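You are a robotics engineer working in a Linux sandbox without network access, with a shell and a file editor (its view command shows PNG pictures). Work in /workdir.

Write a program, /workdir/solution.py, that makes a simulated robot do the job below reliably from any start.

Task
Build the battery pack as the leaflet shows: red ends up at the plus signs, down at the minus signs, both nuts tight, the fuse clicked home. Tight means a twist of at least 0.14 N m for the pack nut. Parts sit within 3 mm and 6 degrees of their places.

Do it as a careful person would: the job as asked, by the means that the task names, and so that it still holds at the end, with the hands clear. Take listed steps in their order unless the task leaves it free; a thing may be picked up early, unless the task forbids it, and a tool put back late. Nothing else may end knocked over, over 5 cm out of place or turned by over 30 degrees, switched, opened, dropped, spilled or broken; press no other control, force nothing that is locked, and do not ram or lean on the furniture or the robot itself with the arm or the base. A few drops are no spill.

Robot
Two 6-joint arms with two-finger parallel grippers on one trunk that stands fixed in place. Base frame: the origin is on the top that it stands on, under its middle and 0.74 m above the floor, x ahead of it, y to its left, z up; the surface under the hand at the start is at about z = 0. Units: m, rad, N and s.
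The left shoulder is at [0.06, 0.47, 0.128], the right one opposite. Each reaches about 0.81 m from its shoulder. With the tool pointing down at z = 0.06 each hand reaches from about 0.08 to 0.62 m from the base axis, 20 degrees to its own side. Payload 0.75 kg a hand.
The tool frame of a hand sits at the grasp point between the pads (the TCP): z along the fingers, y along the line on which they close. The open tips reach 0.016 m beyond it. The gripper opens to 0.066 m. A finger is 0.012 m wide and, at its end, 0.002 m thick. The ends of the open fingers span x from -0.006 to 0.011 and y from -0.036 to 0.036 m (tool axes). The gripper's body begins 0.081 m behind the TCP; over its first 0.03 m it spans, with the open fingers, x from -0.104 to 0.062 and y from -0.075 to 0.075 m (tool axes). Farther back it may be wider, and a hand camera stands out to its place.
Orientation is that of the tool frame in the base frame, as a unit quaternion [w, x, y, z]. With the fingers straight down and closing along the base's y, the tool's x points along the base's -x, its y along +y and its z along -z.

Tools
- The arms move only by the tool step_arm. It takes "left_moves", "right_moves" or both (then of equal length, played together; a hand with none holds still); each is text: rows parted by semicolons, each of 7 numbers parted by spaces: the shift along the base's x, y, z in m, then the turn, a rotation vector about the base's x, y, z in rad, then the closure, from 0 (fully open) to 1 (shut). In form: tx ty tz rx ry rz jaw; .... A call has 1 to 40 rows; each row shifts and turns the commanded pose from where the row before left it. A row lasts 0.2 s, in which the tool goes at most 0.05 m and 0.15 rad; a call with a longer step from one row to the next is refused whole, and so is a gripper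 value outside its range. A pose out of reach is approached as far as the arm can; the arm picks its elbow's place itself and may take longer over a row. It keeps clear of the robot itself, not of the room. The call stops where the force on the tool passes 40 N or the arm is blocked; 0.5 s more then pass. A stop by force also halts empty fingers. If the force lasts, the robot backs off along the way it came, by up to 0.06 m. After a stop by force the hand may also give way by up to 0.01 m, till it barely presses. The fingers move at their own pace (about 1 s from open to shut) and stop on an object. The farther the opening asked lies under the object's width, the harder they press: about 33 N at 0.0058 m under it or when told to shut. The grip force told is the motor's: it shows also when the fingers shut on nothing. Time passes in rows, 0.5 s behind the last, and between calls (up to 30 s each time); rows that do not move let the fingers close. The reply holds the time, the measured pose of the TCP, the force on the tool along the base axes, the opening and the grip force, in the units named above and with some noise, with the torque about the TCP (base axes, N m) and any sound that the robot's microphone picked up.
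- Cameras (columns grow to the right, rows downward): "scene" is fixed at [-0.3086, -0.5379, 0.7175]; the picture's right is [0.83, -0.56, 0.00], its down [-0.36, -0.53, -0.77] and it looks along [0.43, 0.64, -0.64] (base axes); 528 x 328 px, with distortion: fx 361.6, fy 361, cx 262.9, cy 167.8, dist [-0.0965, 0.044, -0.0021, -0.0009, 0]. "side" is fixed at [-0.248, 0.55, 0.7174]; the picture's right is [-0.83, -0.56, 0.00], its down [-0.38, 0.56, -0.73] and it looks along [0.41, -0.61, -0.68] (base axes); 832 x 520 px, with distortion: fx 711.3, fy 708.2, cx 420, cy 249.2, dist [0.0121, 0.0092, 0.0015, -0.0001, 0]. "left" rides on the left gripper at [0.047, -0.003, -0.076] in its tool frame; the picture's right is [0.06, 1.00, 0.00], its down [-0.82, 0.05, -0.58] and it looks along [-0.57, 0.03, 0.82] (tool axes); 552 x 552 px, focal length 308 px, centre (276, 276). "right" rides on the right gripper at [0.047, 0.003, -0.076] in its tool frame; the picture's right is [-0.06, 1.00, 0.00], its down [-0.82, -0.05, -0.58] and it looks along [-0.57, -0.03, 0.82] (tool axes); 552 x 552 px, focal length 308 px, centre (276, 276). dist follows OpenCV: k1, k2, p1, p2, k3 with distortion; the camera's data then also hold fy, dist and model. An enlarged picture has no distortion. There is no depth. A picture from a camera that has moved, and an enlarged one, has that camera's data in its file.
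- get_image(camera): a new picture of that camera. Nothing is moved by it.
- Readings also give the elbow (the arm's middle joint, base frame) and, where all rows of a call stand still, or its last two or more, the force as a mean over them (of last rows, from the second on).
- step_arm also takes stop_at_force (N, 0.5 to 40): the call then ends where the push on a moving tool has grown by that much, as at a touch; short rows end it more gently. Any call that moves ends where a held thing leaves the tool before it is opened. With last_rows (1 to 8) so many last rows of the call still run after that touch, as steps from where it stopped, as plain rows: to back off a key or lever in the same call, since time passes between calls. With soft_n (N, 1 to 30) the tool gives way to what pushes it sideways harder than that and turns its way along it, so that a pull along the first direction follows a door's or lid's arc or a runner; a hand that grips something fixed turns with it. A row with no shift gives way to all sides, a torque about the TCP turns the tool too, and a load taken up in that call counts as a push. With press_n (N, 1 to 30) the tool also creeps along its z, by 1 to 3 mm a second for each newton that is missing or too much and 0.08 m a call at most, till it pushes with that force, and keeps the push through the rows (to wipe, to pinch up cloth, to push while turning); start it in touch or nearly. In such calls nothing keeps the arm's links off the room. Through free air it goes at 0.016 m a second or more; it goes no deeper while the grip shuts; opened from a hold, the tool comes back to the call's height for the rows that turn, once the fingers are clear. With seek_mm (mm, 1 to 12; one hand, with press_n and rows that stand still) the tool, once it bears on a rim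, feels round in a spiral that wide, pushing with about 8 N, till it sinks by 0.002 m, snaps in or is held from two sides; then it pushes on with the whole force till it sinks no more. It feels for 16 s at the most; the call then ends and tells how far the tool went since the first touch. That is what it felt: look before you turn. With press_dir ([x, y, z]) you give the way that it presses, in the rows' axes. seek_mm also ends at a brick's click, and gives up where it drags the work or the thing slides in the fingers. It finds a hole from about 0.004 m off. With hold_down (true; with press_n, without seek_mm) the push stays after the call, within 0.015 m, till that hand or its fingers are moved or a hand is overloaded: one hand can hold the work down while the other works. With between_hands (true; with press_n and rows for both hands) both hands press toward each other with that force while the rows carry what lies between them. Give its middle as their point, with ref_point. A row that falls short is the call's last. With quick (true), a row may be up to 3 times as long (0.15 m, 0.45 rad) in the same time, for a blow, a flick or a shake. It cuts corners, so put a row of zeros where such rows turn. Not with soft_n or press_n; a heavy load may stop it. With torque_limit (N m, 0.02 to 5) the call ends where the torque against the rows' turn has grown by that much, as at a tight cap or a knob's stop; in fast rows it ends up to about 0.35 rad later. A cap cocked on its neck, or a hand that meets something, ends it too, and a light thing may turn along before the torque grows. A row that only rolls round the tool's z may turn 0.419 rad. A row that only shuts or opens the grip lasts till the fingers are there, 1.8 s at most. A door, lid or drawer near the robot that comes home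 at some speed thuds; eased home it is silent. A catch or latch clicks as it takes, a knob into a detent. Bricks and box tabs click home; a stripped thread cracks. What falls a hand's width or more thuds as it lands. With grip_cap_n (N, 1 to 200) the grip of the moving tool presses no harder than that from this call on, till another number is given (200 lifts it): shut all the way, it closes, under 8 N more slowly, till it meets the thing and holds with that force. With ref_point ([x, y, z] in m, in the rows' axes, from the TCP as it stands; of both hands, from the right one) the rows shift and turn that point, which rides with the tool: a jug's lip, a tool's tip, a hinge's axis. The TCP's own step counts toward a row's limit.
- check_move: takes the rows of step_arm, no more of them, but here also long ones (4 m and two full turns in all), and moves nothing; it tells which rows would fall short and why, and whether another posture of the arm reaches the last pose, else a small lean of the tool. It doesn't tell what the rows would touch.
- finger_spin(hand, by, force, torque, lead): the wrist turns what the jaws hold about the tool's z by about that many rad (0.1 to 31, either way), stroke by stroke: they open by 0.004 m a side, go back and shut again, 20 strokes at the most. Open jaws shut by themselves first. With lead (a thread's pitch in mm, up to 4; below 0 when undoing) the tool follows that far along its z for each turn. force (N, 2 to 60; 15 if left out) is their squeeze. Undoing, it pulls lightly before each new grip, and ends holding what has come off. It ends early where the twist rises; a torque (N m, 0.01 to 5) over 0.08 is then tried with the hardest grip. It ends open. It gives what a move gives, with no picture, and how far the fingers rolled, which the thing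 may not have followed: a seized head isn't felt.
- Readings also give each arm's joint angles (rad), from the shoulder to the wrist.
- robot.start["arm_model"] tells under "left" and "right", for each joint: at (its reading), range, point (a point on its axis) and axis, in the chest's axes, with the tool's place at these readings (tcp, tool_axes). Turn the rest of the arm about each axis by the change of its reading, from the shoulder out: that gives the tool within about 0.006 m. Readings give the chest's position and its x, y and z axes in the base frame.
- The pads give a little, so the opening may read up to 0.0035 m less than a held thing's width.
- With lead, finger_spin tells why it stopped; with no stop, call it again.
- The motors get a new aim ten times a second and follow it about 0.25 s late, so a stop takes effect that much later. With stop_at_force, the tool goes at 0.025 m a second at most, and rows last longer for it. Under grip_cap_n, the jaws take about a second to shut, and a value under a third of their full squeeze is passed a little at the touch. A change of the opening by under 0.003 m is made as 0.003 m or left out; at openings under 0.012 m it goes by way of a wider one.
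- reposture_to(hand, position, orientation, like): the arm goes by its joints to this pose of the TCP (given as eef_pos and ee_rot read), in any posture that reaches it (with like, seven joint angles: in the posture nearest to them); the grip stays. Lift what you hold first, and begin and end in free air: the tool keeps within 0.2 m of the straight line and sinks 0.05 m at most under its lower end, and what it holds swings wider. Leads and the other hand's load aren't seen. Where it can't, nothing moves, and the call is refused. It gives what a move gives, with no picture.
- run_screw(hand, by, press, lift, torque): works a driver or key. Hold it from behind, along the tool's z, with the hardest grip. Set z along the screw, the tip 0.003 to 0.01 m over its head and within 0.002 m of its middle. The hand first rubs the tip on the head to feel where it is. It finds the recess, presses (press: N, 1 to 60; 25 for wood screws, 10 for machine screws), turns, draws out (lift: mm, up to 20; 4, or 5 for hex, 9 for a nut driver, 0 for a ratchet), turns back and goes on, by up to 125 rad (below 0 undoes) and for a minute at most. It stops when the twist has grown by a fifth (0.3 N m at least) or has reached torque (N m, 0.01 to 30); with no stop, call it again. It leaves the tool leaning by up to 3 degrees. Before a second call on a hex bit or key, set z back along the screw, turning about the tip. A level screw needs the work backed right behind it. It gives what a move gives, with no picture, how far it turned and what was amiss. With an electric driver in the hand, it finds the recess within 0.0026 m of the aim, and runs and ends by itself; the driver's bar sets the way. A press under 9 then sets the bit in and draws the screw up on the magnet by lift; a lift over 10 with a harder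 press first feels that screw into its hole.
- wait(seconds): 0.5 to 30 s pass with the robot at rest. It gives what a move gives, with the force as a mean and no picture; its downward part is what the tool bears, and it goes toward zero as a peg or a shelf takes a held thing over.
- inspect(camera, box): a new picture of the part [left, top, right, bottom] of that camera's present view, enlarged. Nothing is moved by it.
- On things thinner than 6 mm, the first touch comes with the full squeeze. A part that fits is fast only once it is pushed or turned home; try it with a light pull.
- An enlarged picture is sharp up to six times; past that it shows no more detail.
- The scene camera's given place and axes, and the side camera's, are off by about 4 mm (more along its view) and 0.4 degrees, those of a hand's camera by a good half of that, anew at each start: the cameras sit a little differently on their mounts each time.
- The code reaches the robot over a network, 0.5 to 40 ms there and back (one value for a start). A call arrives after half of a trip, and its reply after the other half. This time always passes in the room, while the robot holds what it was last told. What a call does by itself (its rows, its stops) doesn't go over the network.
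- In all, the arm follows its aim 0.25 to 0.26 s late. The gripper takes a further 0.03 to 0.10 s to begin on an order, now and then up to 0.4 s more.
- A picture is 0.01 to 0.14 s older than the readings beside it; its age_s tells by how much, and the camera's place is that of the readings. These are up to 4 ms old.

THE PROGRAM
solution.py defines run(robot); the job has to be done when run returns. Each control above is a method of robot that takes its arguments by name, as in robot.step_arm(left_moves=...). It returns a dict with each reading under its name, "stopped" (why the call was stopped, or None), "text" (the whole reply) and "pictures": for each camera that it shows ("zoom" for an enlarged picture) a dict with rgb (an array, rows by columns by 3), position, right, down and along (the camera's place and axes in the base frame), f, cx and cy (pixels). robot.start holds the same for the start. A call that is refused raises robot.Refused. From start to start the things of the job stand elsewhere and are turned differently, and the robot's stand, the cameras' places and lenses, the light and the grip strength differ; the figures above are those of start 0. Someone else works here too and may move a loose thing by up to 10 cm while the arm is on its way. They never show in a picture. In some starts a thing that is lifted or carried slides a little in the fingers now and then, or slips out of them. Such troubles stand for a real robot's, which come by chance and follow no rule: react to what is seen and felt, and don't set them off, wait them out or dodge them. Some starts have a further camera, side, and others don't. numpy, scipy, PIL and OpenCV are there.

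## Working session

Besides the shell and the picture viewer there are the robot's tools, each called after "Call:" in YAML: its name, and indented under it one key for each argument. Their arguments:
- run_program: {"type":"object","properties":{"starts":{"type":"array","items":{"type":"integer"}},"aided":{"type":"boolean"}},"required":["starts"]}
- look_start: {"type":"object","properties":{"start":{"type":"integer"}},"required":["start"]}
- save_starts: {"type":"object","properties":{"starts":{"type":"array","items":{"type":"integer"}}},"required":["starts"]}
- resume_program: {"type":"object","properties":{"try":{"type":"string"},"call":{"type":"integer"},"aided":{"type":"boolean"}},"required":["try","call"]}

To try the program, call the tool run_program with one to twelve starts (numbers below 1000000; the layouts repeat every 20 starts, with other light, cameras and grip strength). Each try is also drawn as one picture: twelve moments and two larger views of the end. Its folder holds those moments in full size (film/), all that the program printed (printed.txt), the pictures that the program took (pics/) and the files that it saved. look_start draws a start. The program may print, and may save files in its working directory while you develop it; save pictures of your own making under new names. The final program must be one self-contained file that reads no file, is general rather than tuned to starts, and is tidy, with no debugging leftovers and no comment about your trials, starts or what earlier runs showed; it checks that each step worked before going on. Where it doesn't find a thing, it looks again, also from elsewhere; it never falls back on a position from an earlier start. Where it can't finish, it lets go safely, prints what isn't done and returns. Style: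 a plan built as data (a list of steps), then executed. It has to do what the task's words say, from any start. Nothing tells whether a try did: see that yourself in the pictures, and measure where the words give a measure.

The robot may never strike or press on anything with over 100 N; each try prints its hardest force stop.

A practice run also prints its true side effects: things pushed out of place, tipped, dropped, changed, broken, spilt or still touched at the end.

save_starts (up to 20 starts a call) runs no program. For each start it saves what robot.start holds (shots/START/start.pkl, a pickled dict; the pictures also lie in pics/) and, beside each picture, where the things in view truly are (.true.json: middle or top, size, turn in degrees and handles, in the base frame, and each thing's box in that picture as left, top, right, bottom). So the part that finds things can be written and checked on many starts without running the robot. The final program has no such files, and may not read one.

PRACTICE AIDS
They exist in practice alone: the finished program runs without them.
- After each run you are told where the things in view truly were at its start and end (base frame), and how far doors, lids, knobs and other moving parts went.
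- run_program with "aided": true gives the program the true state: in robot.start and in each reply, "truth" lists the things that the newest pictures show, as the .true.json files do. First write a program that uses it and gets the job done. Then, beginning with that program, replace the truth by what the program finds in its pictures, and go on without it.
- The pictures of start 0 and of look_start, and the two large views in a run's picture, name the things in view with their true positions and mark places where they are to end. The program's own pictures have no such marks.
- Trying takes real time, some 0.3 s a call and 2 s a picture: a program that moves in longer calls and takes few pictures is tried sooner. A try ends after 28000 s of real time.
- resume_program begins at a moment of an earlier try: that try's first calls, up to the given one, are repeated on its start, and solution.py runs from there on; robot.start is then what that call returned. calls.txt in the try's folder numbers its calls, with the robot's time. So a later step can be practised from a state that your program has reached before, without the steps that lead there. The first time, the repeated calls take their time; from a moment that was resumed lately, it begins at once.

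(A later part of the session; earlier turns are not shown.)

```bash
cd /workdir/dev; wc -l src/*; cat src/j_job.py
```

```text
   112 src/a_geom.py
   222 src/b_shape.py
   157 src/c_fit.py
   125 src/d_body.py
   343 src/e_arm.py
   148 src/f_parts.py
   157 src/g_scene.py
   218 src/h_work.py
   353 src/i_hands.py
   223 src/j_job.py
  2058 total
# ---------------------------------------------------------------- the job

CELL_SEATS = [Seat(CELL, (x, y, 42), np.eye(3) if is_plus(x, y) else OVER, 18.5, (0, 3, 6), 0.6, leeway=8) for x, y in SOCKETS]
PLATE_SEAT = Seat(PLATE, (0, 0, 78.3), depth=17.7, posts=POSTS)
BOARD_SEAT = Seat(BOARD, (0, 0, 82), depth=14, posts=POSTS)
NUT_SEATS = [Seat(NUT, (x, y, 95), depth=12, drops=(5.5,), posts=[(x, y)]) for x, y in POSTS]
FUSE_SEAT = Seat(FUSE, (0, -9, 104), depth=6.5, drops=(5.5,))

SPINNING = [Grasp((0, 0, 0), -EZ, spin @ EY, 9, 20, 4, 0) for spin in around(24)]
TWISTING = [Grasp((0, 0, 0), -EZ, spin @ EY, 10, 20, 4, 2.5) for spin in around(24)]
STEADYING = [Grasp((0, 0, -4), spin @ about_y(lean * DEG) @ -EZ, way * spin @ EY, 4.5, 20, 6)
             for spin in around(12) for lean in (40, 55) for way in (1, -1)]
LIGHT_HOLD = 0.0173
STROKE = 4.7
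TWIST_NEEDED, TWIST_AMPLE, TWIST_AIMED, WRIST_FRICTION = 0.14, 0.175, 0.2, 0.035


class Job(Handler):
    """The steps of the leaflet."""

    def prepare(self):
        self.survey(CELL, PLATE, BOARD, FUSE)

    def awkwardness(self, T):
        """How far the holder's posts would be beyond where both arms work well."""
        posts = apply(T, [(x * MM, y * MM, 0) for x, y in POSTS])
        spans = [norm((post - arm.chain.shoulder)[:2]) for post in posts for arm in self.arms]
        return max(0.0, max(spans) - 0.53)

    def place_holder(self, tolerance=0.0):
        """Set the holder where both hands reach all of it."""
        holder = self.holder
        if self.awkwardness(holder.pose) <= tolerance:
            return
        spots = [flat(x, y, 0, yaw_of(holder.pose) + turn * DEG) for x in np.arange(0.13, 0.32, 0.01)
                 for y in np.arange(-0.05, 0.05, 0.01) for turn in range(-90, 91, 15)]
        spots.sort(key=lambda T: 10 * self.awkwardness(T) + norm(gap_between(holder.pose, T) * (1, 1, 1, 0, 0, 0.06)))
        picks = self.picks([holder])
        for T in spots:
            if self.scene.distance(apply(raised(T, 0.005), HOLDER.skin) , [holder]).min() < 0.004:
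                continue
            for _, _, arm, grasp in picks:
                if arm.chain.solve(T @ grasp.pose) is not None and self.room(arm, T @ grasp.pose, grasp.opening, [holder]) > 0:
                    trace("holder to", T[:2, 3] / MM, yaw_of(T) / DEG, "from", holder.pose[:2, 3] / MM, yaw_of(holder.pose) / DEG)  #dev
                    self.pick(holder, arm, grasp)
                    return self.set_down(arm, T)
        raise Trouble("there is no room for the holder")

    def reaches(self, arm, T, grasps, roll=0.0):
        """The grasps of a thing at T that an arm reaches, with its wrist best at this roll: (cost, grasp), the best first."""
        ways = []
        for grasp in grasps:
            qs = [arm.chain.solve(backed(T @ grasp.pose, back)) for back in (0, STAND_OFF)]
            if all(q is not None for q in qs):
                ways.append((arm.chain.strain(qs[1]) + 0.2 * (abs(qs[1][3]) + abs(arm.chain.sign * qs[1][5] + roll)) + self.whim(), grasp))
        return sorted(ways, key=lambda way: way[0])

    def run_down(self, seat):
        """Spin a nut down its post, with a light hold that slips where the nut meets the board."""
        nut = self.fitted(seat)
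        ways = [(cost, arm, grasp) for arm in self.arms for cost, grasp in self.reaches(arm, nut.pose, SPINNING, -STROKE / 2)]
        if not ways:
            raise Trouble("the nut is out of reach")
        _, arm, grasp = min(ways, key=lambda way: way[0] + 10 * norm((way[1].tool - nut.pose)[:3, 3]))
        self.rest(self.other(arm))
        self.travel(arm, backed(nut.pose @ grasp.pose, STAND_OFF), grasp.opening)
        home, nut.pose = nut.pose[2, 3], raised(nut.pose, seat.drops[0] / 2)
        self.move_in(arm, nut, grasp)
        for stroke in range(16):
            stopped = self.roll(arm, LIGHT_HOLD, STROKE / 2 - arm.rolled, torque_limit=0.07)
            self.roll(arm, grasp.opening, -STROKE / 2 - arm.rolled)
            self.sight(arm, nut, reach=0.005)
            trace("  stroke", stroke, stopped, (nut.pose[2, 3] - home) / MM)  #dev
            if stopped and nut.pose[2, 3] < home + 0.0025:
                self.straight(arm, raised(arm.tool, STAND_OFF))
                return self.look_at_pack(arm)
            upright = swing(arm.tool[:3, 2], -EZ) @ arm.tool[:3, :3]
            goal = pose(apply(nut.pose, grasp.pose[:3, 3]), upright)
            self.settle(arm, goal, (0, 0, TIP), within((1, 1, 1.2), (1.5, 1.5, 5)), 2)
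        raise Trouble("the nut does not run down")

    def twosome(self, nut, held):
        """Which hand turns a nut and how, and how the other one steadies the pack by the nut that is held."""
        ways = [(cost + extra, arm, grasp, hold) for arm in self.arms
                for cost, grasp in self.reaches(arm, nut, TWISTING, -0.3)[:16:2]
                for extra, hold in self.reaches(self.other(arm), held, STEADYING)]
        for least in (0.025, TRAVEL_ROOM):
            for _, arm, grasp, hold in sorted(ways, key=lambda way: way[0]):
                helper, turned = held @ hold.pose, [nut @ grasp.pose @ flat(0, 0, -back, turn) for back, turn in ((0, 0), (0, 0.7), (STAND_OFF, 0))]
                if all(Hand.at(hold.opening).shape.distance(apply(inv(helper) @ T, Hand.at(grasp.opening).skin)).min() > least for T in turned) \
                        and all(self.room(arm, backed(helper, back), hold.opening) > 0 for back in (0, STAND_OFF)):
                    return arm, grasp, hold
        raise Trouble("the hands do not both reach the pack")

    def twist(self, arm, grasp):
        """One short, hard stroke on a nut; tells the highest twist (N m) that it took, as a mean of three readings."""
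        self.set_jaw(arm, 0)
        if not self.holds(arm, grasp):
            raise Trouble("the fingers missed the nut")
        start, felt = arm.tool, []
        for _ in range(7):
            self.roll(arm, 0, 0.09, 0.05)
            felt.append(-arm.tool[:3, 2] @ self.reply[arm.side + "_torque"] - WRIST_FRICTION)
            strayed = norm((arm.tool - start)[:2, 3])
            trace("   twist", arm.rolled / DEG, "lag", -arm.chain.sign * (arm.aimed - arm.read)[5] / DEG, "T", felt[-1], "strayed", strayed / MM, arm.width, self.reply[arm.side + "_grasp_force"])  #dev
            if len(felt) > 2 and (np.mean(felt[-3:]) > TWIST_AIMED or strayed > 0.003):
                break
        self.roll(arm, grasp.opening, gap_between(arm.tool, start)[3:] @ start[:3, 2])
        return np.convolve(felt, np.ones(3) / 3, "valid").max()

    def tighten(self, seat, other_seat):
        """Turn a nut till it is tight, while the other hand keeps the pack from turning along."""
        nut, held = self.fitted(seat), self.fitted(other_seat)
        arm, grasp, hold = self.twosome(nut.pose, held.pose)
        helper = self.other(arm)
        self.travel(helper, backed(held.pose @ hold.pose, STAND_OFF), hold.opening)
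        self.move_in(helper, held, hold)
        self.set_jaw(helper, LIGHT_HOLD)
        self.travel(arm, backed(nut.pose @ grasp.pose, STAND_OFF), grasp.opening, make_way=False)
        self.move_in(arm, nut, grasp)
        twists = []
        while len(twists) < 12 and max(twists, default=0) < TWIST_AIMED and sum(t > TWIST_AMPLE for t in twists) < 3:
            twists.append(self.twist(arm, grasp))
            self.sight(arm, nut, reach=0.005)
            trace("  twists", np.array(twists), truly(self, "nut", "holder"))  #dev
            self.settle(arm, nut.pose @ grasp.pose, (0, 0, TIP), within((0.8, 0.8, 1), (1.5, 1.5, 5)), 3)
        self.straight(arm, raised(arm.tool, STAND_OFF))
        self.set_jaw(helper, hold.opening)
        self.straight(helper, backed(helper.tool, STAND_OFF))
        self.rest(helper)
        self.look_at_pack(arm)
        if max(twists) < TWIST_NEEDED:
            raise Trouble("the nut does not get tight")

    def push_in(self, seat):
        """Bring the fuse and press it into its socket till it clicks."""
        if self.mishaps and self.is_in(seat):
            return
        arm = self.fetch(seat)
        for _ in range(4):
            goal, _ = self.line_up(arm, seat)
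            self.enter(arm, goal, seat)
            trace(truly(self, "fuse", "holder"))  #dev
            if self.press(arm, range(15, 51, 4)) or arm.tool[2, 3] < goal[2, 3] + 0.002:
                self.view(arm); trace(truly(self, "fuse", "holder"))  #dev
                return self.leave(arm, seat)
            self.straight(arm, self.clear_over(arm, arm.tool))
        raise Trouble("the fuse does not click home")

    def finish(self):
        for arm in self.arms:
            self.rest(arm)

    def withdraw(self):
        """Let go of whatever is not being carried, and take both hands out of the way."""
        for arm in self.arms:
            if arm.load is self.other(arm).load:
                arm.load = None
            if not arm.load:
                self.set_jaw(arm, min(OPENING, arm.width + 0.012))
        for arm in self.arms:
            ways = [backed(arm.tool, STAND_OFF), raised(arm.tool, STAND_OFF), shifted(arm.tool, STAND_OFF * (EX + EZ))]
            for goal in ways if arm.tool[2, 3] < 0.22 else ():
                with contextlib.suppress(Blocked):
                    self.straight(arm, goal)
                    break
        self.finish()

    def recover(self):
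        """Get ready to try a step again: see where everything is now, and give up a grip that has failed twice."""
        self.withdraw()
        if self.scene.floor > 0:
            return
        self.survey()
        for arm in self.arms:
            if arm.load and (self.mishaps % 2 == 0 or arm.load.kind is not self.wanted):
                self.put_aside(arm)
        if not any(arm.load for arm in self.arms):
            self.place_holder(0.02)

    def carry_out(self, words, step, *details):
        """Try a step till it works; tells whether it did."""
        self.wanted = details[0].kind if details else None
        for self.mishaps in range(TRIES):
            try:
                if self.mishaps:
                    self.recover()
                step(self, *details)
                return True
            except Trouble as trouble:
                print(f"Trouble while trying to {words}: {trouble}.")
                trace("TROUBLE", trouble)  #dev
                pickle.dump(_LOG, open("log.pkl", "wb"))  #dev
        return False

    def give_up(self):
        """Put down what is held and take the hands away, as far as that goes."""
        for step in (self.withdraw, *(lambda arm=arm: arm.load and self.put_aside(arm) for arm in self.arms), self.finish):
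            try:
                step()
            except Trouble as trouble:
                print(f"Trouble while giving up: {trouble}.")


TRIES = 7
PLAN = [("calibrate the arms", Job.calibrate), ("find the parts", Job.prepare), ("set the holder", Job.place_holder),
        *[("put in a cell", Job.slide_in, seat) for seat in CELL_SEATS],
        ("put on the contact plate", Job.slide_in, PLATE_SEAT), ("put on the board", Job.slide_in, BOARD_SEAT),
        *[step for seat in NUT_SEATS for step in (("put on a nut", Job.slide_in, seat), ("run a nut down", Job.run_down, seat))],
        ("tighten the second nut", Job.tighten, *NUT_SEATS[::-1]), ("tighten the first nut", Job.tighten, *NUT_SEATS),
        ("push in the fuse", Job.push_in, FUSE_SEAT), ("take the hands away", Job.finish)]


def run(robot):
    job, first = resumed(robot)  #dev
    for number, step in list(enumerate(PLAN))[first:LAST]:
        checkpoint(job, number, step[0])  #dev
        if not job.carry_out(*step):
            job.give_up()
            print("Not done: " + "; ".join(words for words, *_ in PLAN[number:]) + ".")
            return
    checkpoint(job, number + 1, "end")  #dev
    print("The pack is built.")
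```

```bash
cd /workdir/dev; cat src/i_hands.py
```

```text
# ---------------------------------------------------------------- picking up, handing over and setting down

OVER_POSTS = 0.108
# Where a part is tried, from the place that is seen, while it does not go in (tool axes).
PROBES = np.array([(0, 0, 0), (0, 0, 0), (0.9, 0, 0), (-0.9, 0, 0), (0, 0.9, 0), (0, -0.9, 0)]) * MM


class Seat:
    """Where a part goes in the holder's frame (mm).

    It slides in by depth and may be let go by one of drops above its place; it is aimed to within aim, at the
    posts where it has any to go over. Seen within leeway of its height, it sits.
    """

    def __init__(self, kind, position, matrix=np.eye(3), depth=0.0, drops=(0,), aim=0.4, posts=(), leeway=3.0):
        self.kind, self.pose, self.aim, self.leeway = kind, pose(np.array(position) * MM, matrix), aim, leeway * MM
        self.depth, self.drops = depth * MM, [drop * MM for drop in drops]
        self.guide = Shape(*(piece for x, y in posts for piece in post_end(x, y, 82))) if posts else None


class Handler(Traveller):
    """The robot as it takes hold of things and brings them to their seats."""

    def released(self, grasp):
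        return float(np.clip(grasp.width + 0.005, 0.02, OPENING))

    def placements(self, arm, thing, grasp, grip, seat):
        """The ways to seat a thing that is held like this: (cost, turn about the seat's axis, drop), the best first."""
        ways = []
        for turn in thing.kind.turns:
            tool = level(self.holder.pose) @ seat.pose @ turn @ inv(grip)
            qs = [arm.chain.solve(raised(tool, rise)) for rise in (0, seat.depth + 0.03)] if tool[2, 2] < -0.85 else [None]
            if any(q is None for q in qs):
                continue
            for drop in seat.drops:
                room = self.room(arm, raised(tool, drop), self.released(grasp), [thing])
                if room > -0.001:
                    cost = arm.chain.strain(qs[1]) + 0.2 * abs(qs[1][5]) + drop / 0.004 + max(0.0, 1 - room / 0.002)
                    ways.append((cost + self.whim(), turn, drop))
                    break
        return sorted(ways, key=lambda way: way[0])

    def picks(self, things):
        """The ways to pick up one of these things: (cost, thing, arm, grasp), the best first."""
        ways = []
        for thing, arm in itertools.product(things, self.arms):
            for grasp in thing.kind.grasps:
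                tool = thing.pose @ grasp.pose
                qs = [arm.chain.solve(backed(tool, back)) for back in (0, STAND_OFF)] if tool[2, 2] < -0.7 else [None]
                if any(q is None for q in qs):
                    continue
                room = min(self.room(arm, backed(tool, back), grasp.opening, [thing]) for back in (0, 0.02))
                if room > -0.0015:
                    cost = grasp.cost + arm.chain.strain(qs[1]) + 0.2 * abs(qs[1][5]) + 2 * max(0.0, 1 - room / 0.003)
                    ways.append((cost + 2 * (1 + tool[2, 2]) + self.whim(), thing, arm, grasp))
        return sorted(ways, key=lambda way: way[0])

    def meetings(self, giver, thing, grip, seat):
        """The ways to pass a thing to the other hand for seating: (cost, giver's tool, taker's grasp), the best first."""
        taker, ways = self.other(giver), []
        at_seat = self.holder.pose @ seat.pose
        grasps = [grasp for grasp in thing.kind.grasps if (at_seat @ grasp.pose)[2, 2] < -0.97]
        for grasp in grasps[::max(1, len(grasps) // 8)]:
            apart = apply(grip @ grasp.pose, Hand.at(grasp.opening).skin)
            if Hand.at(grasp.opening).shape.distance(apart).min() < 0.0005:
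                continue
            for x, z, heading, pitch, roll in itertools.product((0.13, 0.19, 0.25), (0.17, 0.21), (-90, -65, -115),
                                                                (90, 60, 45), range(0, 360, 45)):
                tool = looking(taker, (x, 0.02, z), heading, pitch) @ flat(0, 0, 0, roll * DEG)
                offered = tool @ inv(grasp.pose) @ inv(grip)
                mine = giver.chain.solve(offered)
                theirs = None if mine is None else taker.chain.solve(backed(tool, STAND_OFF / 2))
                if theirs is not None:
                    cost = giver.chain.strain(mine) + taker.chain.strain(theirs) + 5 * z + grasp.cost \
                        + 0.12 * np.sum(np.abs(np.r_[mine[[3, 5]], theirs[[3, 5]]]))
                    ways.append((cost + self.whim(), offered, grasp, tool))
        for cost, offered, grasp, tool in sorted(ways, key=lambda way: way[0])[:200]:
            if all(arm.chain.solve(backed(T, back)) is not None
                   and self.room(arm, backed(T, back), grasp.opening, [thing]) > TRAVEL_ROOM
                   for arm, T in ((giver, offered), (taker, tool)) for back in (0, STAND_OFF)) \
                    and self.placements(taker, thing, grasp, inv(grasp.pose), seat):
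                yield cost, offered, grasp

    def move_in(self, arm, thing, grasp):
        """From its stand-off, look at a thing and bring the open fingers round it."""
        for _ in range(3):
            before = thing.pose
            self.sight(arm, thing, spread=(5, 5, 5, 3, 3, 3) if self.other(arm).load is thing else None)
            if norm(gap_between(before @ grasp.pose, thing.pose @ grasp.pose)[:3]) < 0.006:
                break
            self.straight(arm, backed(thing.pose @ grasp.pose, STAND_OFF))
        goal = thing.pose @ grasp.pose
        tips, slack = (0, 0, TIP), within((1, 1, 1.2), (1, 1, 1.5))
        self.straight(arm, backed(goal, grasp.depth + 0.006))
        self.settle(arm, backed(goal, grasp.depth + 0.005), tips, 1.3 * slack, 3)
        self.straight(arm, backed(goal, 0.002), SLOW, free=False)
        for _ in range(3):
            if norm(self.steer(arm, goal, tips, slack, free=False) / slack) < 1.6:
                break

    def close_on(self, arm, thing, grasp):
        self.move_in(arm, thing, grasp)
        self.set_jaw(arm, 0)
        trace("  closed on", str(thing), arm.side, arm.width, gap_between(arm.tool, thing.pose @ grasp.pose) * np.repeat([1e3, 57.3], 3))  #dev
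        if not self.holds(arm, grasp):
            self.set_jaw(arm, grasp.opening)
            self.straight(arm, backed(arm.tool, STAND_OFF))
            thing.sure = self.other(arm).load is thing
            raise Trouble(f"the fingers missed the {thing}")
        arm.load, arm.grasp, arm.grip = thing, grasp, inv(arm.tool) @ thing.pose
        arm.grip[1, 3] = inv(grasp.pose)[1, 3]

    def holds(self, arm, grasp):
        return -0.004 < arm.width - grasp.width < 0.002

    def let_go(self, arm, opening):
        arm.load = None
        self.set_jaw(arm, opening)

    def pick(self, thing, arm, grasp):
        trace("pick", str(thing), arm.side, thing.pose[:3, 3] / MM, "yaw", yaw_of(thing.pose @ grasp.pose) / DEG)  #dev
        self.travel(arm, backed(thing.pose @ grasp.pose, STAND_OFF), grasp.opening)
        self.close_on(arm, thing, grasp)
        self.straight(arm, raised(arm.tool, 0.03))

    def hand_over(self, giver, seat):
        taker, thing = self.other(giver), giver.load
        _, offered, grasp = next(self.meetings(giver, thing, giver.grip, seat), (None, None, None))
        if grasp is None:
            raise Trouble(f"the {thing} cannot be handed over")
        trace("hand over", offered[:3, 3] / MM, offered[:3, 2], giver.chain.solve(offered) / DEG, taker.chain.solve(offered @ giver.grip @ grasp.pose) / DEG)  #dev
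        self.travel(giver, offered)
        self.travel(taker, backed(thing.pose @ grasp.pose, STAND_OFF), grasp.opening, make_way=False)
        self.close_on(taker, thing, grasp)
        self.let_go(giver, giver.grasp.opening)
        self.straight(giver, backed(giver.tool, STAND_OFF))
        return taker

    def fetch(self, seat):
        """Get a part for a seat into a hand that can put it there."""
        arm = next((arm for arm in self.arms if arm.load), None)
        if arm is None:
            if not self.scene.found(seat.kind):
                self.survey(seat.kind)
            if not seat.kind.round and self.scene.found(seat.kind):
                self.uncover(self.scene.found(seat.kind)[0])
            picks = self.picks(self.scene.found(seat.kind))
            picks.sort(key=lambda way: way[0] + 10 * norm((way[1].pose - self.holder.pose)[:2, 3]))
            tried = {}
            for way in picks:
                _, thing, arm, grasp = way
                key = (arm, round((seat.pose @ grasp.pose)[2, 2], 1), None if thing.kind.round else grasp)
                if key not in tried:
                    tried[key] = way, bool(self.placements(arm, thing, grasp, inv(grasp.pose), seat))
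            direct = (way for way, seats in tried.values() if seats)
            passed = (way for way in picks[:6] if any(self.meetings(way[2], way[1], inv(way[3].pose), seat)))
            _, thing, arm, grasp = next(itertools.chain(direct, passed), (None,) * 4)
            if thing is None:
                raise Trouble(f"no {seat.kind.name} can be picked up")
            self.pick(thing, arm, grasp)
        if not self.placements(arm, arm.load, arm.grasp, arm.grip, seat):
            arm = self.hand_over(arm, seat)
        return arm

    def set_down(self, arm, T):
        """Put the load down at a pose on the table."""
        thing, tool = arm.load, T @ inv(arm.grip)
        self.travel(arm, raised(tool, 0.02))
        lowest = apply(tool, Hand.at(arm.grasp.opening).skin)[:, 2].min()
        self.straight(arm, raised(tool, max(-0.001, 0.004 - lowest)), SLOW, free=False)
        self.let_go(arm, arm.grasp.opening)
        thing.pose = T
        self.straight(arm, backed(arm.tool, STAND_OFF + 0.01))
        self.sight(arm, thing)

    def put_aside(self, arm):
        """Put the load down on the bare table, at the nearest place with room all round."""
        thing, ways = arm.load, []
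        rest = max((rests[0] for rests in thing.kind.rests), key=lambda T: T[2, :3] @ thing.pose[2, :3])
        upright = swing(thing.pose[:3, :3] @ rest[2, :3], EZ) @ thing.pose[:3, :3]
        height = -(thing.shape.corners @ upright[2]).min()
        for x, y, turn in itertools.product(np.arange(0, 0.45, 0.02), np.arange(-0.38, 0.39, 0.02), range(-90, 91, 30)):
            T = pose((x, y, height), about_z(turn * DEG) @ upright)
            ways.append((norm(T[:2, 3] - thing.pose[:2, 3]) + abs(turn) / 3000, T))
        ground = thing.kind.skin[::5]
        for _, T in sorted(ways, key=lambda way: way[0]):
            points, tool = apply(T, ground) * (1, 1, 0) + (0, 0, 0.008), T @ inv(arm.grip)
            if self.scene.distance(points, [thing], floor=False).min() < 0.015 or norm(T[:2, 3] - self.holder.pose[:2, 3]) < 0.15:
                continue
            qs = [arm.chain.solve(raised(tool, rise)) for rise in (0, 0.06)]
            if all(q is not None and arm.chain.strain(q) < 0.3 for q in qs) \
                    and self.room(arm, raised(tool, 0.004), arm.grasp.opening, [thing]) > 0:
                trace("aside", str(thing), T[:3, 3] / MM)  #dev
                return self.set_down(arm, T)
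        raise Trouble(f"there is no room to put down the {thing}")

    def uncover(self, thing):
        """Put aside whatever lies on a thing."""
        lifted = np.vstack([apply(raised(thing.pose, rise), thing.kind.skin) for rise in (0.006, 0.012, 0.02)])
        for other in [other for kind in LOOSE for other in self.scene.found(kind) if other is not thing]:
            if other.shape.distance(apply(inv(other.pose), lifted)).min() < -0.0005 and other.corners[:, 2].max() > thing.corners[:, 2].max():
                for _, _, arm, grasp in self.picks([other])[:1]:
                    self.pick(other, arm, grasp)
                    self.sight_load(arm)
                    self.put_aside(arm)

    def clear_over(self, arm, tool):
        """A tool pose raised so far that the load passes over the holder's posts."""
        return raised(tool, OVER_POSTS - apply(tool @ arm.grip, arm.load.shape.corners)[:, 2].min())

    def lookouts(self, arm, seat, over):
        """Tool poses on either side of a place over a seat, from which the holder shows past the load."""
        thing, holder = arm.load, self.holder
        for side in sorted((1, -1), key=lambda side: -side * over[:2, 1] @ (arm.tool - over)[:2, 3]):
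            ways = []
            for x, y in itertools.product((0, 0.025, -0.025, -0.05), (0.015, 0.03, 0.045, 0.07, 0.1)):
                tool = shifted(over, unit(over[:3, 0] * (1, 1, 0)) * x + unit(over[:3, 1] * (1, 1, 0)) * side * y)
                if arm.chain.solve(tool) is not None and self.room(arm, tool, arm.width, load=(thing, arm.grip)) > TRAVEL_ROOM:
                    view = arm.outlook(tool, [(thing.shape, tool @ arm.grip), (holder.shape, holder.pose)])
                    edges = [len(view.outline(shape, holder.pose)[0]) for shape in (holder.shape, seat.guide) if shape]
                    slant = norm((view.camera - holder.pose @ seat.pose)[:2, 3])
                    ways.append((np.sum(np.log1p(edges)) - 6 * (norm((x, y)) + slant) + 0.3 * self.dice.random(), tool))
            if ways:
                yield max(ways, key=lambda way: way[0])[1]

    def sight_seat(self, arm, seat):
        """Measure the holder, and then the posts that a part has to go over; tells the holder's pose to aim by."""
        holder = self.holder
        self.sight(arm, holder)
        if not seat.guide:
            return holder.pose
        view = self.view(arm, apply(holder.pose, seat.guide.corners)).behind(self.scene.cover(holder))
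        found = refine(view, seat.guide, [holder.pose], 0.002, (1, 1, 0.1, 0.05, 0.05, 0.3 if seat.kind.wide else 0.05))
        trace("  guide", found.share, found.count, six_of(inv(holder.pose) @ found.pose) * np.repeat([1e3, 57.3], 3))  #dev
        keep("guide", view, [(seat.guide, found.pose)])  #dev
        return found.pose if found.merit > SEEN else holder.pose

    def line_up(self, arm, seat):
        """From either side of its seat, measure the holder and the grip; tells the seated tool pose and the drop."""
        _, turn, _ = self.seatings(arm, seat)[0]
        over, base = self.clear_over(arm, self.holder.pose @ seat.pose @ turn @ inv(arm.grip)), None
        for tool in list(self.lookouts(arm, seat, over)) or [over]:
            self.travel(arm, tool)
            self.sight_load(arm)
            seen = self.sight_seat(arm, seat)
            if base is not None: trace("  views differ", (gap_between(base @ seat.pose, seen @ seat.pose)) * np.repeat([1e3, 57.3], 3))  #dev
            base = seen if base is None or norm(gap_between(base, seen)[:3]) > 0.005 else between(base, seen, 0.5)
        _, turn, drop = min(self.seatings(arm, seat), key=lambda way: way[0] + 5 * norm(rotvec((way[1] @ inv(turn))[:3, :3])))
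        return base @ seat.pose @ turn @ inv(arm.grip), drop

    def seatings(self, arm, seat):
        ways = self.placements(arm, arm.load, arm.grasp, arm.grip, seat)
        if not ways:
            raise Trouble(f"the {arm.load} sits badly in the fingers")
        return ways

    def enter(self, arm, goal, seat):
        """Come down to where the load begins to slide in, and a little into its seat; tells if it went in."""
        seated, rim = goal @ arm.grip, raised(goal, seat.depth)
        lead = apply(inv(goal), np.r_[seated[:2, 3], apply(seated, arm.load.shape.corners)[:, 2].min()])
        slack = within((seat.aim, seat.aim, 1.5), (0.6, 0.6, 0.4 if arm.load.kind.wide else 1.5))
        self.straight(arm, self.clear_over(arm, goal))
        self.straight(arm, raised(rim, 0.012))
        for height in (0.008, 0.005):
            self.steer(arm, raised(rim, height), lead, slack)
        self.settle(arm, raised(rim, 0.0035), lead, slack, 8)
        trace("  over", gap_between(arm.tool @ pose(lead), raised(rim, 0.0035) @ pose(lead)) * np.repeat([1e3, 57.3], 3))  #dev
        self.steer(arm, raised(rim, -0.002), lead, slack, free=False)
        way = min(0.008, seat.depth - seat.drops[0] + 0.001)
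        if way > 0.003:
            self.straight(arm, raised(pose(np.r_[arm.tool[:2, 3], rim[2, 3]], arm.tool[:3, :3]), -way), SLOW, free=False)
        trace("  entered", gap_between(arm.tool @ pose(lead), raised(rim, -way) @ pose(lead)) * np.repeat([1e3, 57.3], 3))  #dev
        return arm.tool[2, 3] < rim[2, 3] - way / 2

    def slide_in(self, seat):
        """Bring a part, slide it into its seat, let go and see that it sits."""
        if self.mishaps and self.is_in(seat):
            return
        arm = self.fetch(seat)
        thing = arm.load
        for aside in PROBES:
            goal, drop = self.line_up(arm, seat)
            goal, was = goal @ pose(aside), arm.grip
            if self.enter(arm, goal, seat):
                self.straight(arm, raised(goal, drop), SLOW, free=False)
                trace("  down", drop, gap_between(arm.tool, raised(goal, drop)) * np.repeat([1e3, 57.3], 3))  #dev
                self.sight_load(arm)
                trace("  held at", six_of(inv(goal @ was) @ thing.pose) * np.repeat([1e3, 57.3], 3))  #dev
                if thing.pose[2, 3] < (goal @ was)[2, 3] + (seat.depth + 2 * drop) / 3 and angle_between(thing.pose[:3, 2], (goal @ was)[:3, 2]) < 5 * DEG:
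                    break
            keep("stuck", self.view(arm), [])  #dev
            self.straight(arm, self.clear_over(arm, arm.tool))
        else:
            raise Trouble(f"the {thing} does not go in")
        self.leave(arm, seat)

    def leave(self, arm, seat):
        """Let go of a part in its seat and see that it sits."""
        thing = arm.load
        self.let_go(arm, self.released(arm.grasp))
        self.straight(arm, raised(arm.tool, seat.depth + 0.025))
        self.set_jaw(arm, OPENING)
        thing.pose = self.holder.pose @ seat.pose
        view = self.view(arm, np.vstack([self.holder.corners, thing.corners]))
        self.sight(arm, self.holder, view)
        if not self.sits(arm, thing, seat, view):
            raise Trouble(f"the {thing} does not sit")

    def sits(self, arm, thing, seat, view):
        """Tells if a picture shows a part in its seat; from then on it counts as a piece of the holder."""
        target = self.holder.pose @ seat.pose
        thing.pose = target
        self.sight(arm, thing, view, spread=(2, 2, 8, 2, 2, 2))
        off = gap_between(target, thing.pose)
        trace("  seated", off * np.repeat([1e3, 57.3], 3))  #dev
        if norm(off[:2]) > 0.003 + 0.6 * abs(off[2]) or not -seat.leeway < off[2] < seat.drops[0] + seat.leeway \
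                or norm(off[3:5]) > 6 * DEG:
            return False
        self.holder.kind = self.holder.kind.joined(thing.kind, seat.pose)
        self.scene.things.remove(thing)
        return True

    def look_at_pack(self, arm):
        """Measure the holder from above."""
        above = [pose(self.holder.pose[:3, 3] + 0.17 * EZ, fingers_down(yaw * DEG)) for yaw in range(0, 360, 30)]
        ways = [(norm(q - arm.joints) + 3 * self.whim(), T) for T in above if (q := arm.chain.solve(T)) is not None]
        if not ways:
            raise Trouble("the holder is out of reach")
        self.travel(arm, min(ways, key=lambda way: way[0])[1], None if arm.load else OPENING)
        self.sight(arm, self.holder, reach=0.015)

    def is_in(self, seat):
        """After a mishap, see whether a part has got into its seat all the same."""
        if any(arm.load for arm in self.arms):
            return False
        place, things = (self.holder.pose @ seat.pose)[:3, 3], self.scene.all(seat.kind)
        arm = self.left if place[1] > 0 else self.right
        thing = min(things, key=lambda one: one.sure and norm(one.pose[:3, 3] - place))
        self.look_at_pack(arm)
        last, doubtful = (thing.pose, thing.sure), thing.sure and norm(thing.pose[:3, 3] - place) > 0.02
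        with contextlib.suppress(Trouble):
            if self.sits(arm, thing, seat, self.view(arm, self.holder.corners)):
                for other in things if doubtful else ():
                    other.sure = False
                return True
        thing.pose, thing.sure = last
        return False

    def fitted(self, seat):
        """The part in a seat, as a thing by itself."""
        thing = Thing(seat.kind)
        thing.pose = self.holder.pose @ seat.pose
        return thing
```

```bash
cd /workdir/dev; cat src/e_arm.py
```

```text
# ---------------------------------------------------------------- moving the arms

FAST, STEADY, SLOW = (0.036, 0.13), (0.016, 0.08), (0.004, 0.03)
STILL = np.array([0.015, 0.02, 0.03, 0.04, 0.04, 0.08]) * DEG
# A joint trails its aim by its friction, which grows with the weight that it bears, and sags under that weight.
FRICTION = np.array([0.11, 0.6, 0.58, 0.09, 0.21, 0.17]) * DEG
FRICTION_BY_WEIGHT = np.array([0, 0.095, -0.065, -0.052, 0.188, 0]) * DEG
SAG = np.array([0, -0.252, -0.115, -0.822, -0.4, 0]) * DEG
STIFFNESS = np.array([43, 265, 227, 10.4, 37, 10.4])
JOINT_SCATTER, AIM_SCATTER = np.full(6, 0.07 * DEG), np.r_[np.array([0.5, 0.5, 1.0]) * MM, [0.1 * DEG] * 3]


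class Trouble(Exception):
    """Something did not go as planned."""


class Blocked(Trouble):
    """An arm has no way to where it is wanted."""


def told_camera(picture):
    axes = np.array([picture[name] for name in ("right", "down", "along")]).T
    return pose(picture["position"], Rotation.from_matrix(axes).as_matrix())


class Arm:
    """One arm. Its joints trail their aims, so each aim leads its joint; a Kalman filter keeps track of the aim."""

    def __init__(self, robot, side):
        self.side, self.chain = side, Chain(side)
        self.offsets, self.mount, self.jaw = np.zeros(6), MOUNTS[side], 0.0
        self.load, self.grasp, self.grip = None, None, np.eye(4)
        lens = robot.start["pictures"][side]
        self.focus, self.centre, self.size = lens["f"], (lens["cx"], lens["cy"]), np.array(lens["rgb"].shape[1::-1])
        self.note(robot.start)
        self.told_mount = inv(self.chain.tool(self.read)) @ told_camera(lens)
        self.resync()

    def note(self, reply):
        w, x, y, z = reply[self.side + "_ee_rot"]
        self.read, self.width = np.array(reply[self.side + "_joint angles"])[JOINTS], reply[self.side + "_gripper_width"]
        self.locate(pose(reply[self.side + "_eef_pos"], Rotation.from_quat([x, y, z, w]).as_matrix()))

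    def locate(self, told):
        """Refine the joints' readings by the tool's pose, which is told more finely."""
        trust = np.repeat([10.0, 0.7], 3)
        slopes = trust[:, None] * self.chain.jacobian(self.read)
        error = trust * gap_between(self.chain.tool(self.read), told)
        self.read = self.read + np.linalg.solve(slopes.T @ slopes + np.eye(6), slopes.T @ error)
        if self.load:
            self.load.pose = self.tool @ self.grip

    def resync(self):
        """Take it that the aim just holds the arm where it stands, as it does after a call that the robot steered."""
        self.bias, self.ways = np.zeros(6), np.zeros(6)
        self.aimed = self.read + self.lead(self.joints, self.ways)
        self.aim = self.chain.tool(self.aimed)
        self.doubt = np.diag(np.r_[within((1.5, 1.5, 4), (0.5, 0.5, 0.5)), JOINT_SCATTER] ** 2)

    @property
    def joints(self):
        return self.read + self.offsets

    @property
    def tool(self):
        return self.chain.tool(self.joints)

    @property
    def camera(self):
        return self.tool @ self.mount

    @property
    def rolled(self):
        """The wrist's roll, counted in the way that tightens a nut."""
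        return -self.chain.sign * self.read[5]

    def outlook(self, tool, cover):
        """A blank picture from this hand's camera at a tool pose, which tells what would be in sight."""
        blank = dict(rgb=np.zeros((*self.size[::-1], 1)), f=self.focus, cx=self.centre[0], cy=self.centre[1])
        return View(blank, tool @ self.mount, [(Hand.at(self.width).cover, tool), *cover])

    def lead(self, q, ways):
        """How far the aims have to be ahead of joints that move in these ways."""
        weight = self.chain.gravity(q)
        return self.bias + SAG * weight + ways * (FRICTION + FRICTION_BY_WEIGHT * np.abs(weight))

    def line(self, goal, start=None):
        """Joint angles along the straight way to a pose, or None where it is out of reach."""
        path = [self.joints if start is None else start]
        here = self.chain.tool(path[0])
        way = gap_between(here, goal)
        count = int(max(norm(way[:3]) / 0.01, norm(way[3:]) / 0.08)) + 1
        for share in np.arange(1, count + 1) / count:
            q = self.chain.solve(between(here, goal, share))
            if q is None or np.abs(q - path[-1]).max() > 0.6:
                return None
            path.append(q)
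        return path

    def sweep(self, goal, start=None):
        """Joint angles along the way to other joint angles."""
        start = self.joints if start is None else start
        return list(np.linspace(start, goal, int(np.abs(goal - start).max() / 0.05) + 2))

    def aims_for(self, path, pace):
        """One aim for each row, easing in and out, and the way in which each joint moves last."""
        path, tools = np.array(path), [self.chain.tool(q) for q in path]
        steps = [gap_between(a, b) for a, b in zip(tools, tools[1:])]
        rows = np.r_[0, np.cumsum([max(norm(s[:3]) / pace[0], norm(s[3:]) / pace[1], 1e-9) for s in steps])]
        speeds = np.r_[0.5, np.ones(int(np.ceil(rows[-1] - 1.2))), 0.5, 0.2] if rows[-1] > 0.7 else np.array([2.0, 1.0])
        marks = np.r_[0, np.cumsum(speeds)] * rows[-1] / speeds.sum()
        stops = np.stack([np.interp(marks, rows, column) for column in path.T], axis=1)
        ways = np.sign(np.diff(stops, axis=0)) * (np.ptp(stops, axis=0) > STILL)
        return [q - self.offsets + self.lead(q, way) for q, way in zip(stops[1:], ways)], ways[-1]

    def rows_for(self, aims):
        rows = []
        for q in aims:
            goal = self.chain.tool(q)
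            way = gap_between(self.aim, goal)
            for left in range(int(max(norm(way[:3]) / 0.048, norm(way[3:]) / 0.145)) + 1, 0, -1):
                step = np.round(gap_between(self.aim, goal) / left, 4)
                self.aim = pose(self.aim[:3, 3] + step[:3], rot(step[3:]) @ self.aim[:3, :3])
                rows.append(step)
            self.aimed = q
        return rows

    def scatter(self):
        """The covariance of where the joints come to rest."""
        slopes = np.linalg.inv(self.chain.jacobian(self.aimed)) * AIM_SCATTER
        return slopes @ slopes.T + np.diag(JOINT_SCATTER ** 2)

    def learn(self, before, ways):
        """Correct what is known of the aim, and of each joint's own bias, by where a move in free air has ended."""
        fading, used = np.exp(-norm(self.read - before) / 0.4 - 0.05), ways * (self.read - before) > 0.04 * DEG
        keeps, fresh = np.r_[np.ones(6), [fading] * 6], np.r_[np.zeros(6), (1 - fading ** 2) * JOINT_SCATTER ** 2]
        self.bias, self.doubt = fading * self.bias, np.outer(keeps, keeps) * self.doubt + np.diag(fresh)
        to_base = np.block([[np.eye(3), np.zeros((3, 3))], [np.zeros((3, 3)), self.aim[:3, :3]]])
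        slopes = np.hstack([np.linalg.solve(self.chain.jacobian(self.aimed), to_base), -np.eye(6)])[used]
        gain = self.doubt @ slopes.T @ np.linalg.inv(slopes @ self.doubt @ slopes.T + self.scatter()[np.ix_(used, used)])
        step = gain @ (self.read + self.lead(self.joints, ways) - self.aimed)[used]
        log_lag(self, before, ways)  #dev
        self.doubt -= gain @ slopes @ self.doubt
        self.aim = pose(self.aim[:3, 3] + step[:3], self.aim[:3, :3] @ rot(step[3:6]))
        self.bias += step[6:]

    def correction(self, goal, point, slack):
        """The step that brings a point of the tool to its place, with few joints moving and fewer turning round."""
        error = gap_between(self.tool @ pose(point), goal @ pose(point)) / slack
        slopes, scatter = self.chain.jacobian(self.joints, point) / slack[:, None], self.scatter()
        best = (np.inf, None)
        for used in map(np.array, itertools.product((0.0, 1.0), repeat=6)):
            some = slopes * used
            step = np.linalg.solve(some.T @ some + 25 * np.eye(6), some.T @ error)
            turning = np.diag((step * self.ways <= 0) * (0.15 * FRICTION) ** 2)
            cost = np.sum((error - some @ step) ** 2) + 0.6 * np.trace(some @ (scatter + turning) @ some.T)
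            best = min(best, (cost, step), key=lambda pair: pair[0])
        return best[1]


class Body:
    """Both arms, and the calls that move them."""

    def __init__(self, robot):
        self.robot, self.reply = robot, robot.start
        self.left, self.right = self.arms = Arm(robot, "left"), Arm(robot, "right")

    def other(self, arm):
        return self.right if arm is self.left else self.left

    def call(self, control, **arguments):
        try:
            self.reply = getattr(self.robot, control)(**arguments)
        except self.robot.Refused as refusal:
            raise Trouble(f"{control} was refused: {refusal}") from refusal
        for arm in self.arms:
            arm.note(self.reply)
        return self.reply

    def play(self, rows, **options):
        """Play rows (by arm) together; tells why they were stopped, if they were."""
        count = max(len(some) for some in rows.values())
        for first in range(0, count, 40):
            texts = {}
            for arm, some in rows.items():
                some = (list(some) + [np.zeros(6)] * count)[first:min(count, first + 40)]
                texts[arm.side + "_moves"] = ";".join(" ".join(f"{x:.4f}" for x in (*row, arm.jaw)) for row in some)
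            reply = self.call("step_arm", **texts, **options)
            stopped = reply["stopped"] or "out of reach" * ("out of reach" in reply["text"])
            for arm in rows if stopped else ():
                arm.resync()
            for arm in self.arms:
                if arm.load and (arm.width < 0.0015 or arm in rows and "left the tool" in stopped):
                    self.lose(arm)
            if stopped:
                return stopped
        return None

    def lose(self, arm):
        thing, arm.load = arm.load, None
        thing.sure = self.other(arm).load is thing
        thing.fallen = not thing.sure
        raise Trouble(f"the {thing} slipped out of the fingers")

    def follow(self, routes, pace=FAST, free=True):
        """Move arms along routes (paths of joint angles, one after another); free: they touch nothing at the end."""
        rows, ends = {}, {}
        for arm, route in routes.items():
            plans = [arm.aims_for(path, pace) for path in route]
            rows[arm] = arm.rows_for([aim for aims, _ in plans for aim in aims]) + [np.zeros(6)] * (2 if pace is FAST else 1)
            ends[arm] = route[-1][0] - arm.offsets, plans[-1][1]
            arm.ways = np.where(plans[-1][1], plans[-1][1], arm.ways)
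        stopped = self.play(rows)
        if stopped:
            raise (Blocked if stopped == "out of reach" else Trouble)(f"a move was stopped: {stopped}")
        for arm in routes if free else ():
            arm.learn(*ends[arm])

    def straight(self, arm, goal, pace=STEADY, free=True):
        path = arm.line(goal)
        if path is None:
            raise Blocked(f"the {arm.side} arm does not reach")
        self.follow({arm: [path]}, pace, free)

    def steer(self, arm, goal, point, slack, free=True):
        """One short step toward a pose; tells the shift and turn that a point of the tool then still lacks."""
        self.follow({arm: [[arm.joints, arm.joints + arm.correction(goal, point, slack)]]}, STEADY, free)
        error = gap_between(arm.tool @ pose(point), goal @ pose(point))
        trace("     steer", error * np.repeat([1e3, 57.3], 3))  #dev
        return error

    def settle(self, arm, goal, point, slack, tries):
        """Correct the pose in free air till a point of the tool is at its place, within slack."""
        error = gap_between(arm.tool @ pose(point), goal @ pose(point))
        for _ in range(tries):
            if norm(error / slack) < 1.25:
                break
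            error = self.steer(arm, goal, point, slack)
            if norm(error[:3]) > 0.007:
                raise Trouble(f"the {arm.side} hand is held up")

    def set_jaw(self, arm, width):
        self.roll(arm, width, 0)

    def roll(self, arm, width, angle, step=0.4, **options):
        """Bring the jaws to a width, then turn the hand about its own axis; tells why that was stopped, if it was."""
        arm.jaw, count = float(np.clip(1 - width / OPENING, 0, 1)), int(np.ceil(abs(angle) / step))
        row = np.r_[0, 0, 0, np.round(arm.aim[:3, 2] * angle / max(count, 1), 4)]
        arm.aim = pose(arm.aim[:3, 3], rot(row[3:] * count) @ arm.aim[:3, :3])
        arm.aimed = arm.aimed - np.r_[np.zeros(5), arm.chain.sign * angle]
        return self.play({arm: [np.zeros(6)] + [row] * count + [np.zeros(6)] * bool(count)}, **options)

    def press(self, arm, forces):
        """Push straight down with each force (N) in turn till something is heard, then ease off; tells if it was."""
        give = -arm.chain.jacobian(arm.joints, (0, 0, TIP))[2] / STIFFNESS
        start, heard = arm.read + arm.lead(arm.joints, np.zeros(6)), False
        for force in forces:
            stopped = self.play({arm: arm.rows_for(np.linspace(arm.aimed, start + force * give, 3)[1:]) + [np.zeros(6)] * 3})
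            heard = any(sound in self.reply["text"] for sound in ("snap", "click"))
            say(self, arm, "press", force, stopped)  #dev
            if stopped or heard or norm(self.reply[arm.side + "_force"]) > 33:
                break
        eased = arm.read + arm.lead(arm.joints, np.zeros(6)) + 6 * give
        self.play({arm: arm.rows_for(np.linspace(arm.aimed, eased, 4)[1:]) + [np.zeros(6)] * 2})
        say(self, arm, "eased")  #dev
        return heard

    def view(self, arm, points=None):
        """A picture from a hand's camera, enlarged to hold the given points."""
        box = None
        if points is not None:
            local = apply(inv(arm.camera), points)
            depth = np.maximum(local[:, 2:], 0.01)
            pixels = np.clip(arm.centre + arm.focus * local[:, :2] / depth, 0, arm.size)
            least = max(arm.size.min() / 4, 0.085 * arm.focus / depth.mean())
            side = int(min(max(1.15 * np.ptp(pixels, axis=0).max() + 20, least), arm.size.min()))
            corner = np.clip((pixels.min(0) + pixels.max(0) - side) / 2, 0, arm.size - side).astype(int)
            if side < 0.85 * arm.size.min():
                box = [int(x) for x in (*corner, *(corner + side))]
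        if box:
            picture = self.robot.inspect(camera=arm.side, box=box)["pictures"]["zoom"]
        else:
            picture = self.robot.get_image(camera=arm.side)["pictures"][arm.side]
        arm.locate(told_camera(picture) @ inv(arm.told_mount))
        return View(picture, arm.camera, [(Hand.at(each.width).cover if each is arm else Hand.at(each.width).shape,
                                           each.tool) for each in self.arms])


class Calibration:
    """Finds the arms' joint offsets and camera mounts from sightings of the fingers and of one standing thing."""

    SPREAD = np.r_[np.tile(np.r_[np.array([0.7, 0.7, 0.7, 4, 4, 4]) * DEG, [2.5 * MM] * 3, [0.25 * DEG] * 3], 2), 1, 1, 1]
    FLOOR = np.diag(np.square([0.15 * MM] * 3 + [0.12 * DEG] * 3))

    def __init__(self, arms):
        self.arms, self.fingers, self.sightings = arms, [], []
        self.values = np.zeros(27)
        self.set_arms()

    @property
    def thing(self):
        return flat(*self.values[24:26], 0, self.values[26])

    def weight(self, found):
        return np.linalg.inv(4 * np.linalg.inv(found.information + 1e-3 * np.eye(6)) + self.FLOOR)

    def has_fingers(self, arm):
        return any(sighting[0] is arm for sighting in self.fingers)

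    def add_fingers(self, arm, view, found):
        self.fingers.append((arm, None, inv(view.camera) @ found.pose, self.weight(found)))

    def add(self, arm, view, found):
        if not self.sightings:
            self.values[24:] = *found.pose[:2, 3], yaw_of(found.pose)
        self.sightings.append((arm, arm.read, inv(view.camera) @ found.pose, self.weight(found)))

    def solve(self):
        """Fit all sightings and set the arms; tells the worst misfit, in standard deviations."""
        for turn in range(10):
            prior = np.r_[self.values[:24], 0, 0, 0]
            stiffness, pull, worst = np.diag(self.SPREAD ** -2), -prior / self.SPREAD ** 2, 0
            for arm, read, seen, weight in self.fingers + self.sightings:
                first, slopes = 12 * self.arms.index(arm), np.zeros((6, 27))
                expected = inv(MOUNTS[arm.side] @ nudge(self.values[first + 6:first + 12]))
                if read is not None:
                    tool, points, axes = arm.chain.frames(read + self.values[first:first + 6])
                    expected = expected @ inv(tool) @ self.thing
                    slopes[:, first:first + 6] = -twists(self.thing, points, axes)
                    slopes[:3, 24:26], slopes[5, 26] = self.thing[:2, :3].T, 1
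                slopes[:, first + 6:first + 12] = -carried(expected)
                error = six_of(inv(expected) @ seen)
                worst = max(worst, np.sqrt(error @ weight @ error))
                weight = weight / (1 + (error @ weight @ error) / 9 * (turn > 3))
                stiffness += slopes.T @ weight @ slopes
                pull += slopes.T @ weight @ error
            self.values += np.linalg.solve(stiffness, pull)
        self.set_arms()
        return worst

    def set_arms(self):
        for arm, values in zip(self.arms, self.values[:24].reshape(2, 12)):
            arm.offsets, arm.mount = values[:6].copy(), MOUNTS[arm.side] @ nudge(values[6:])
```

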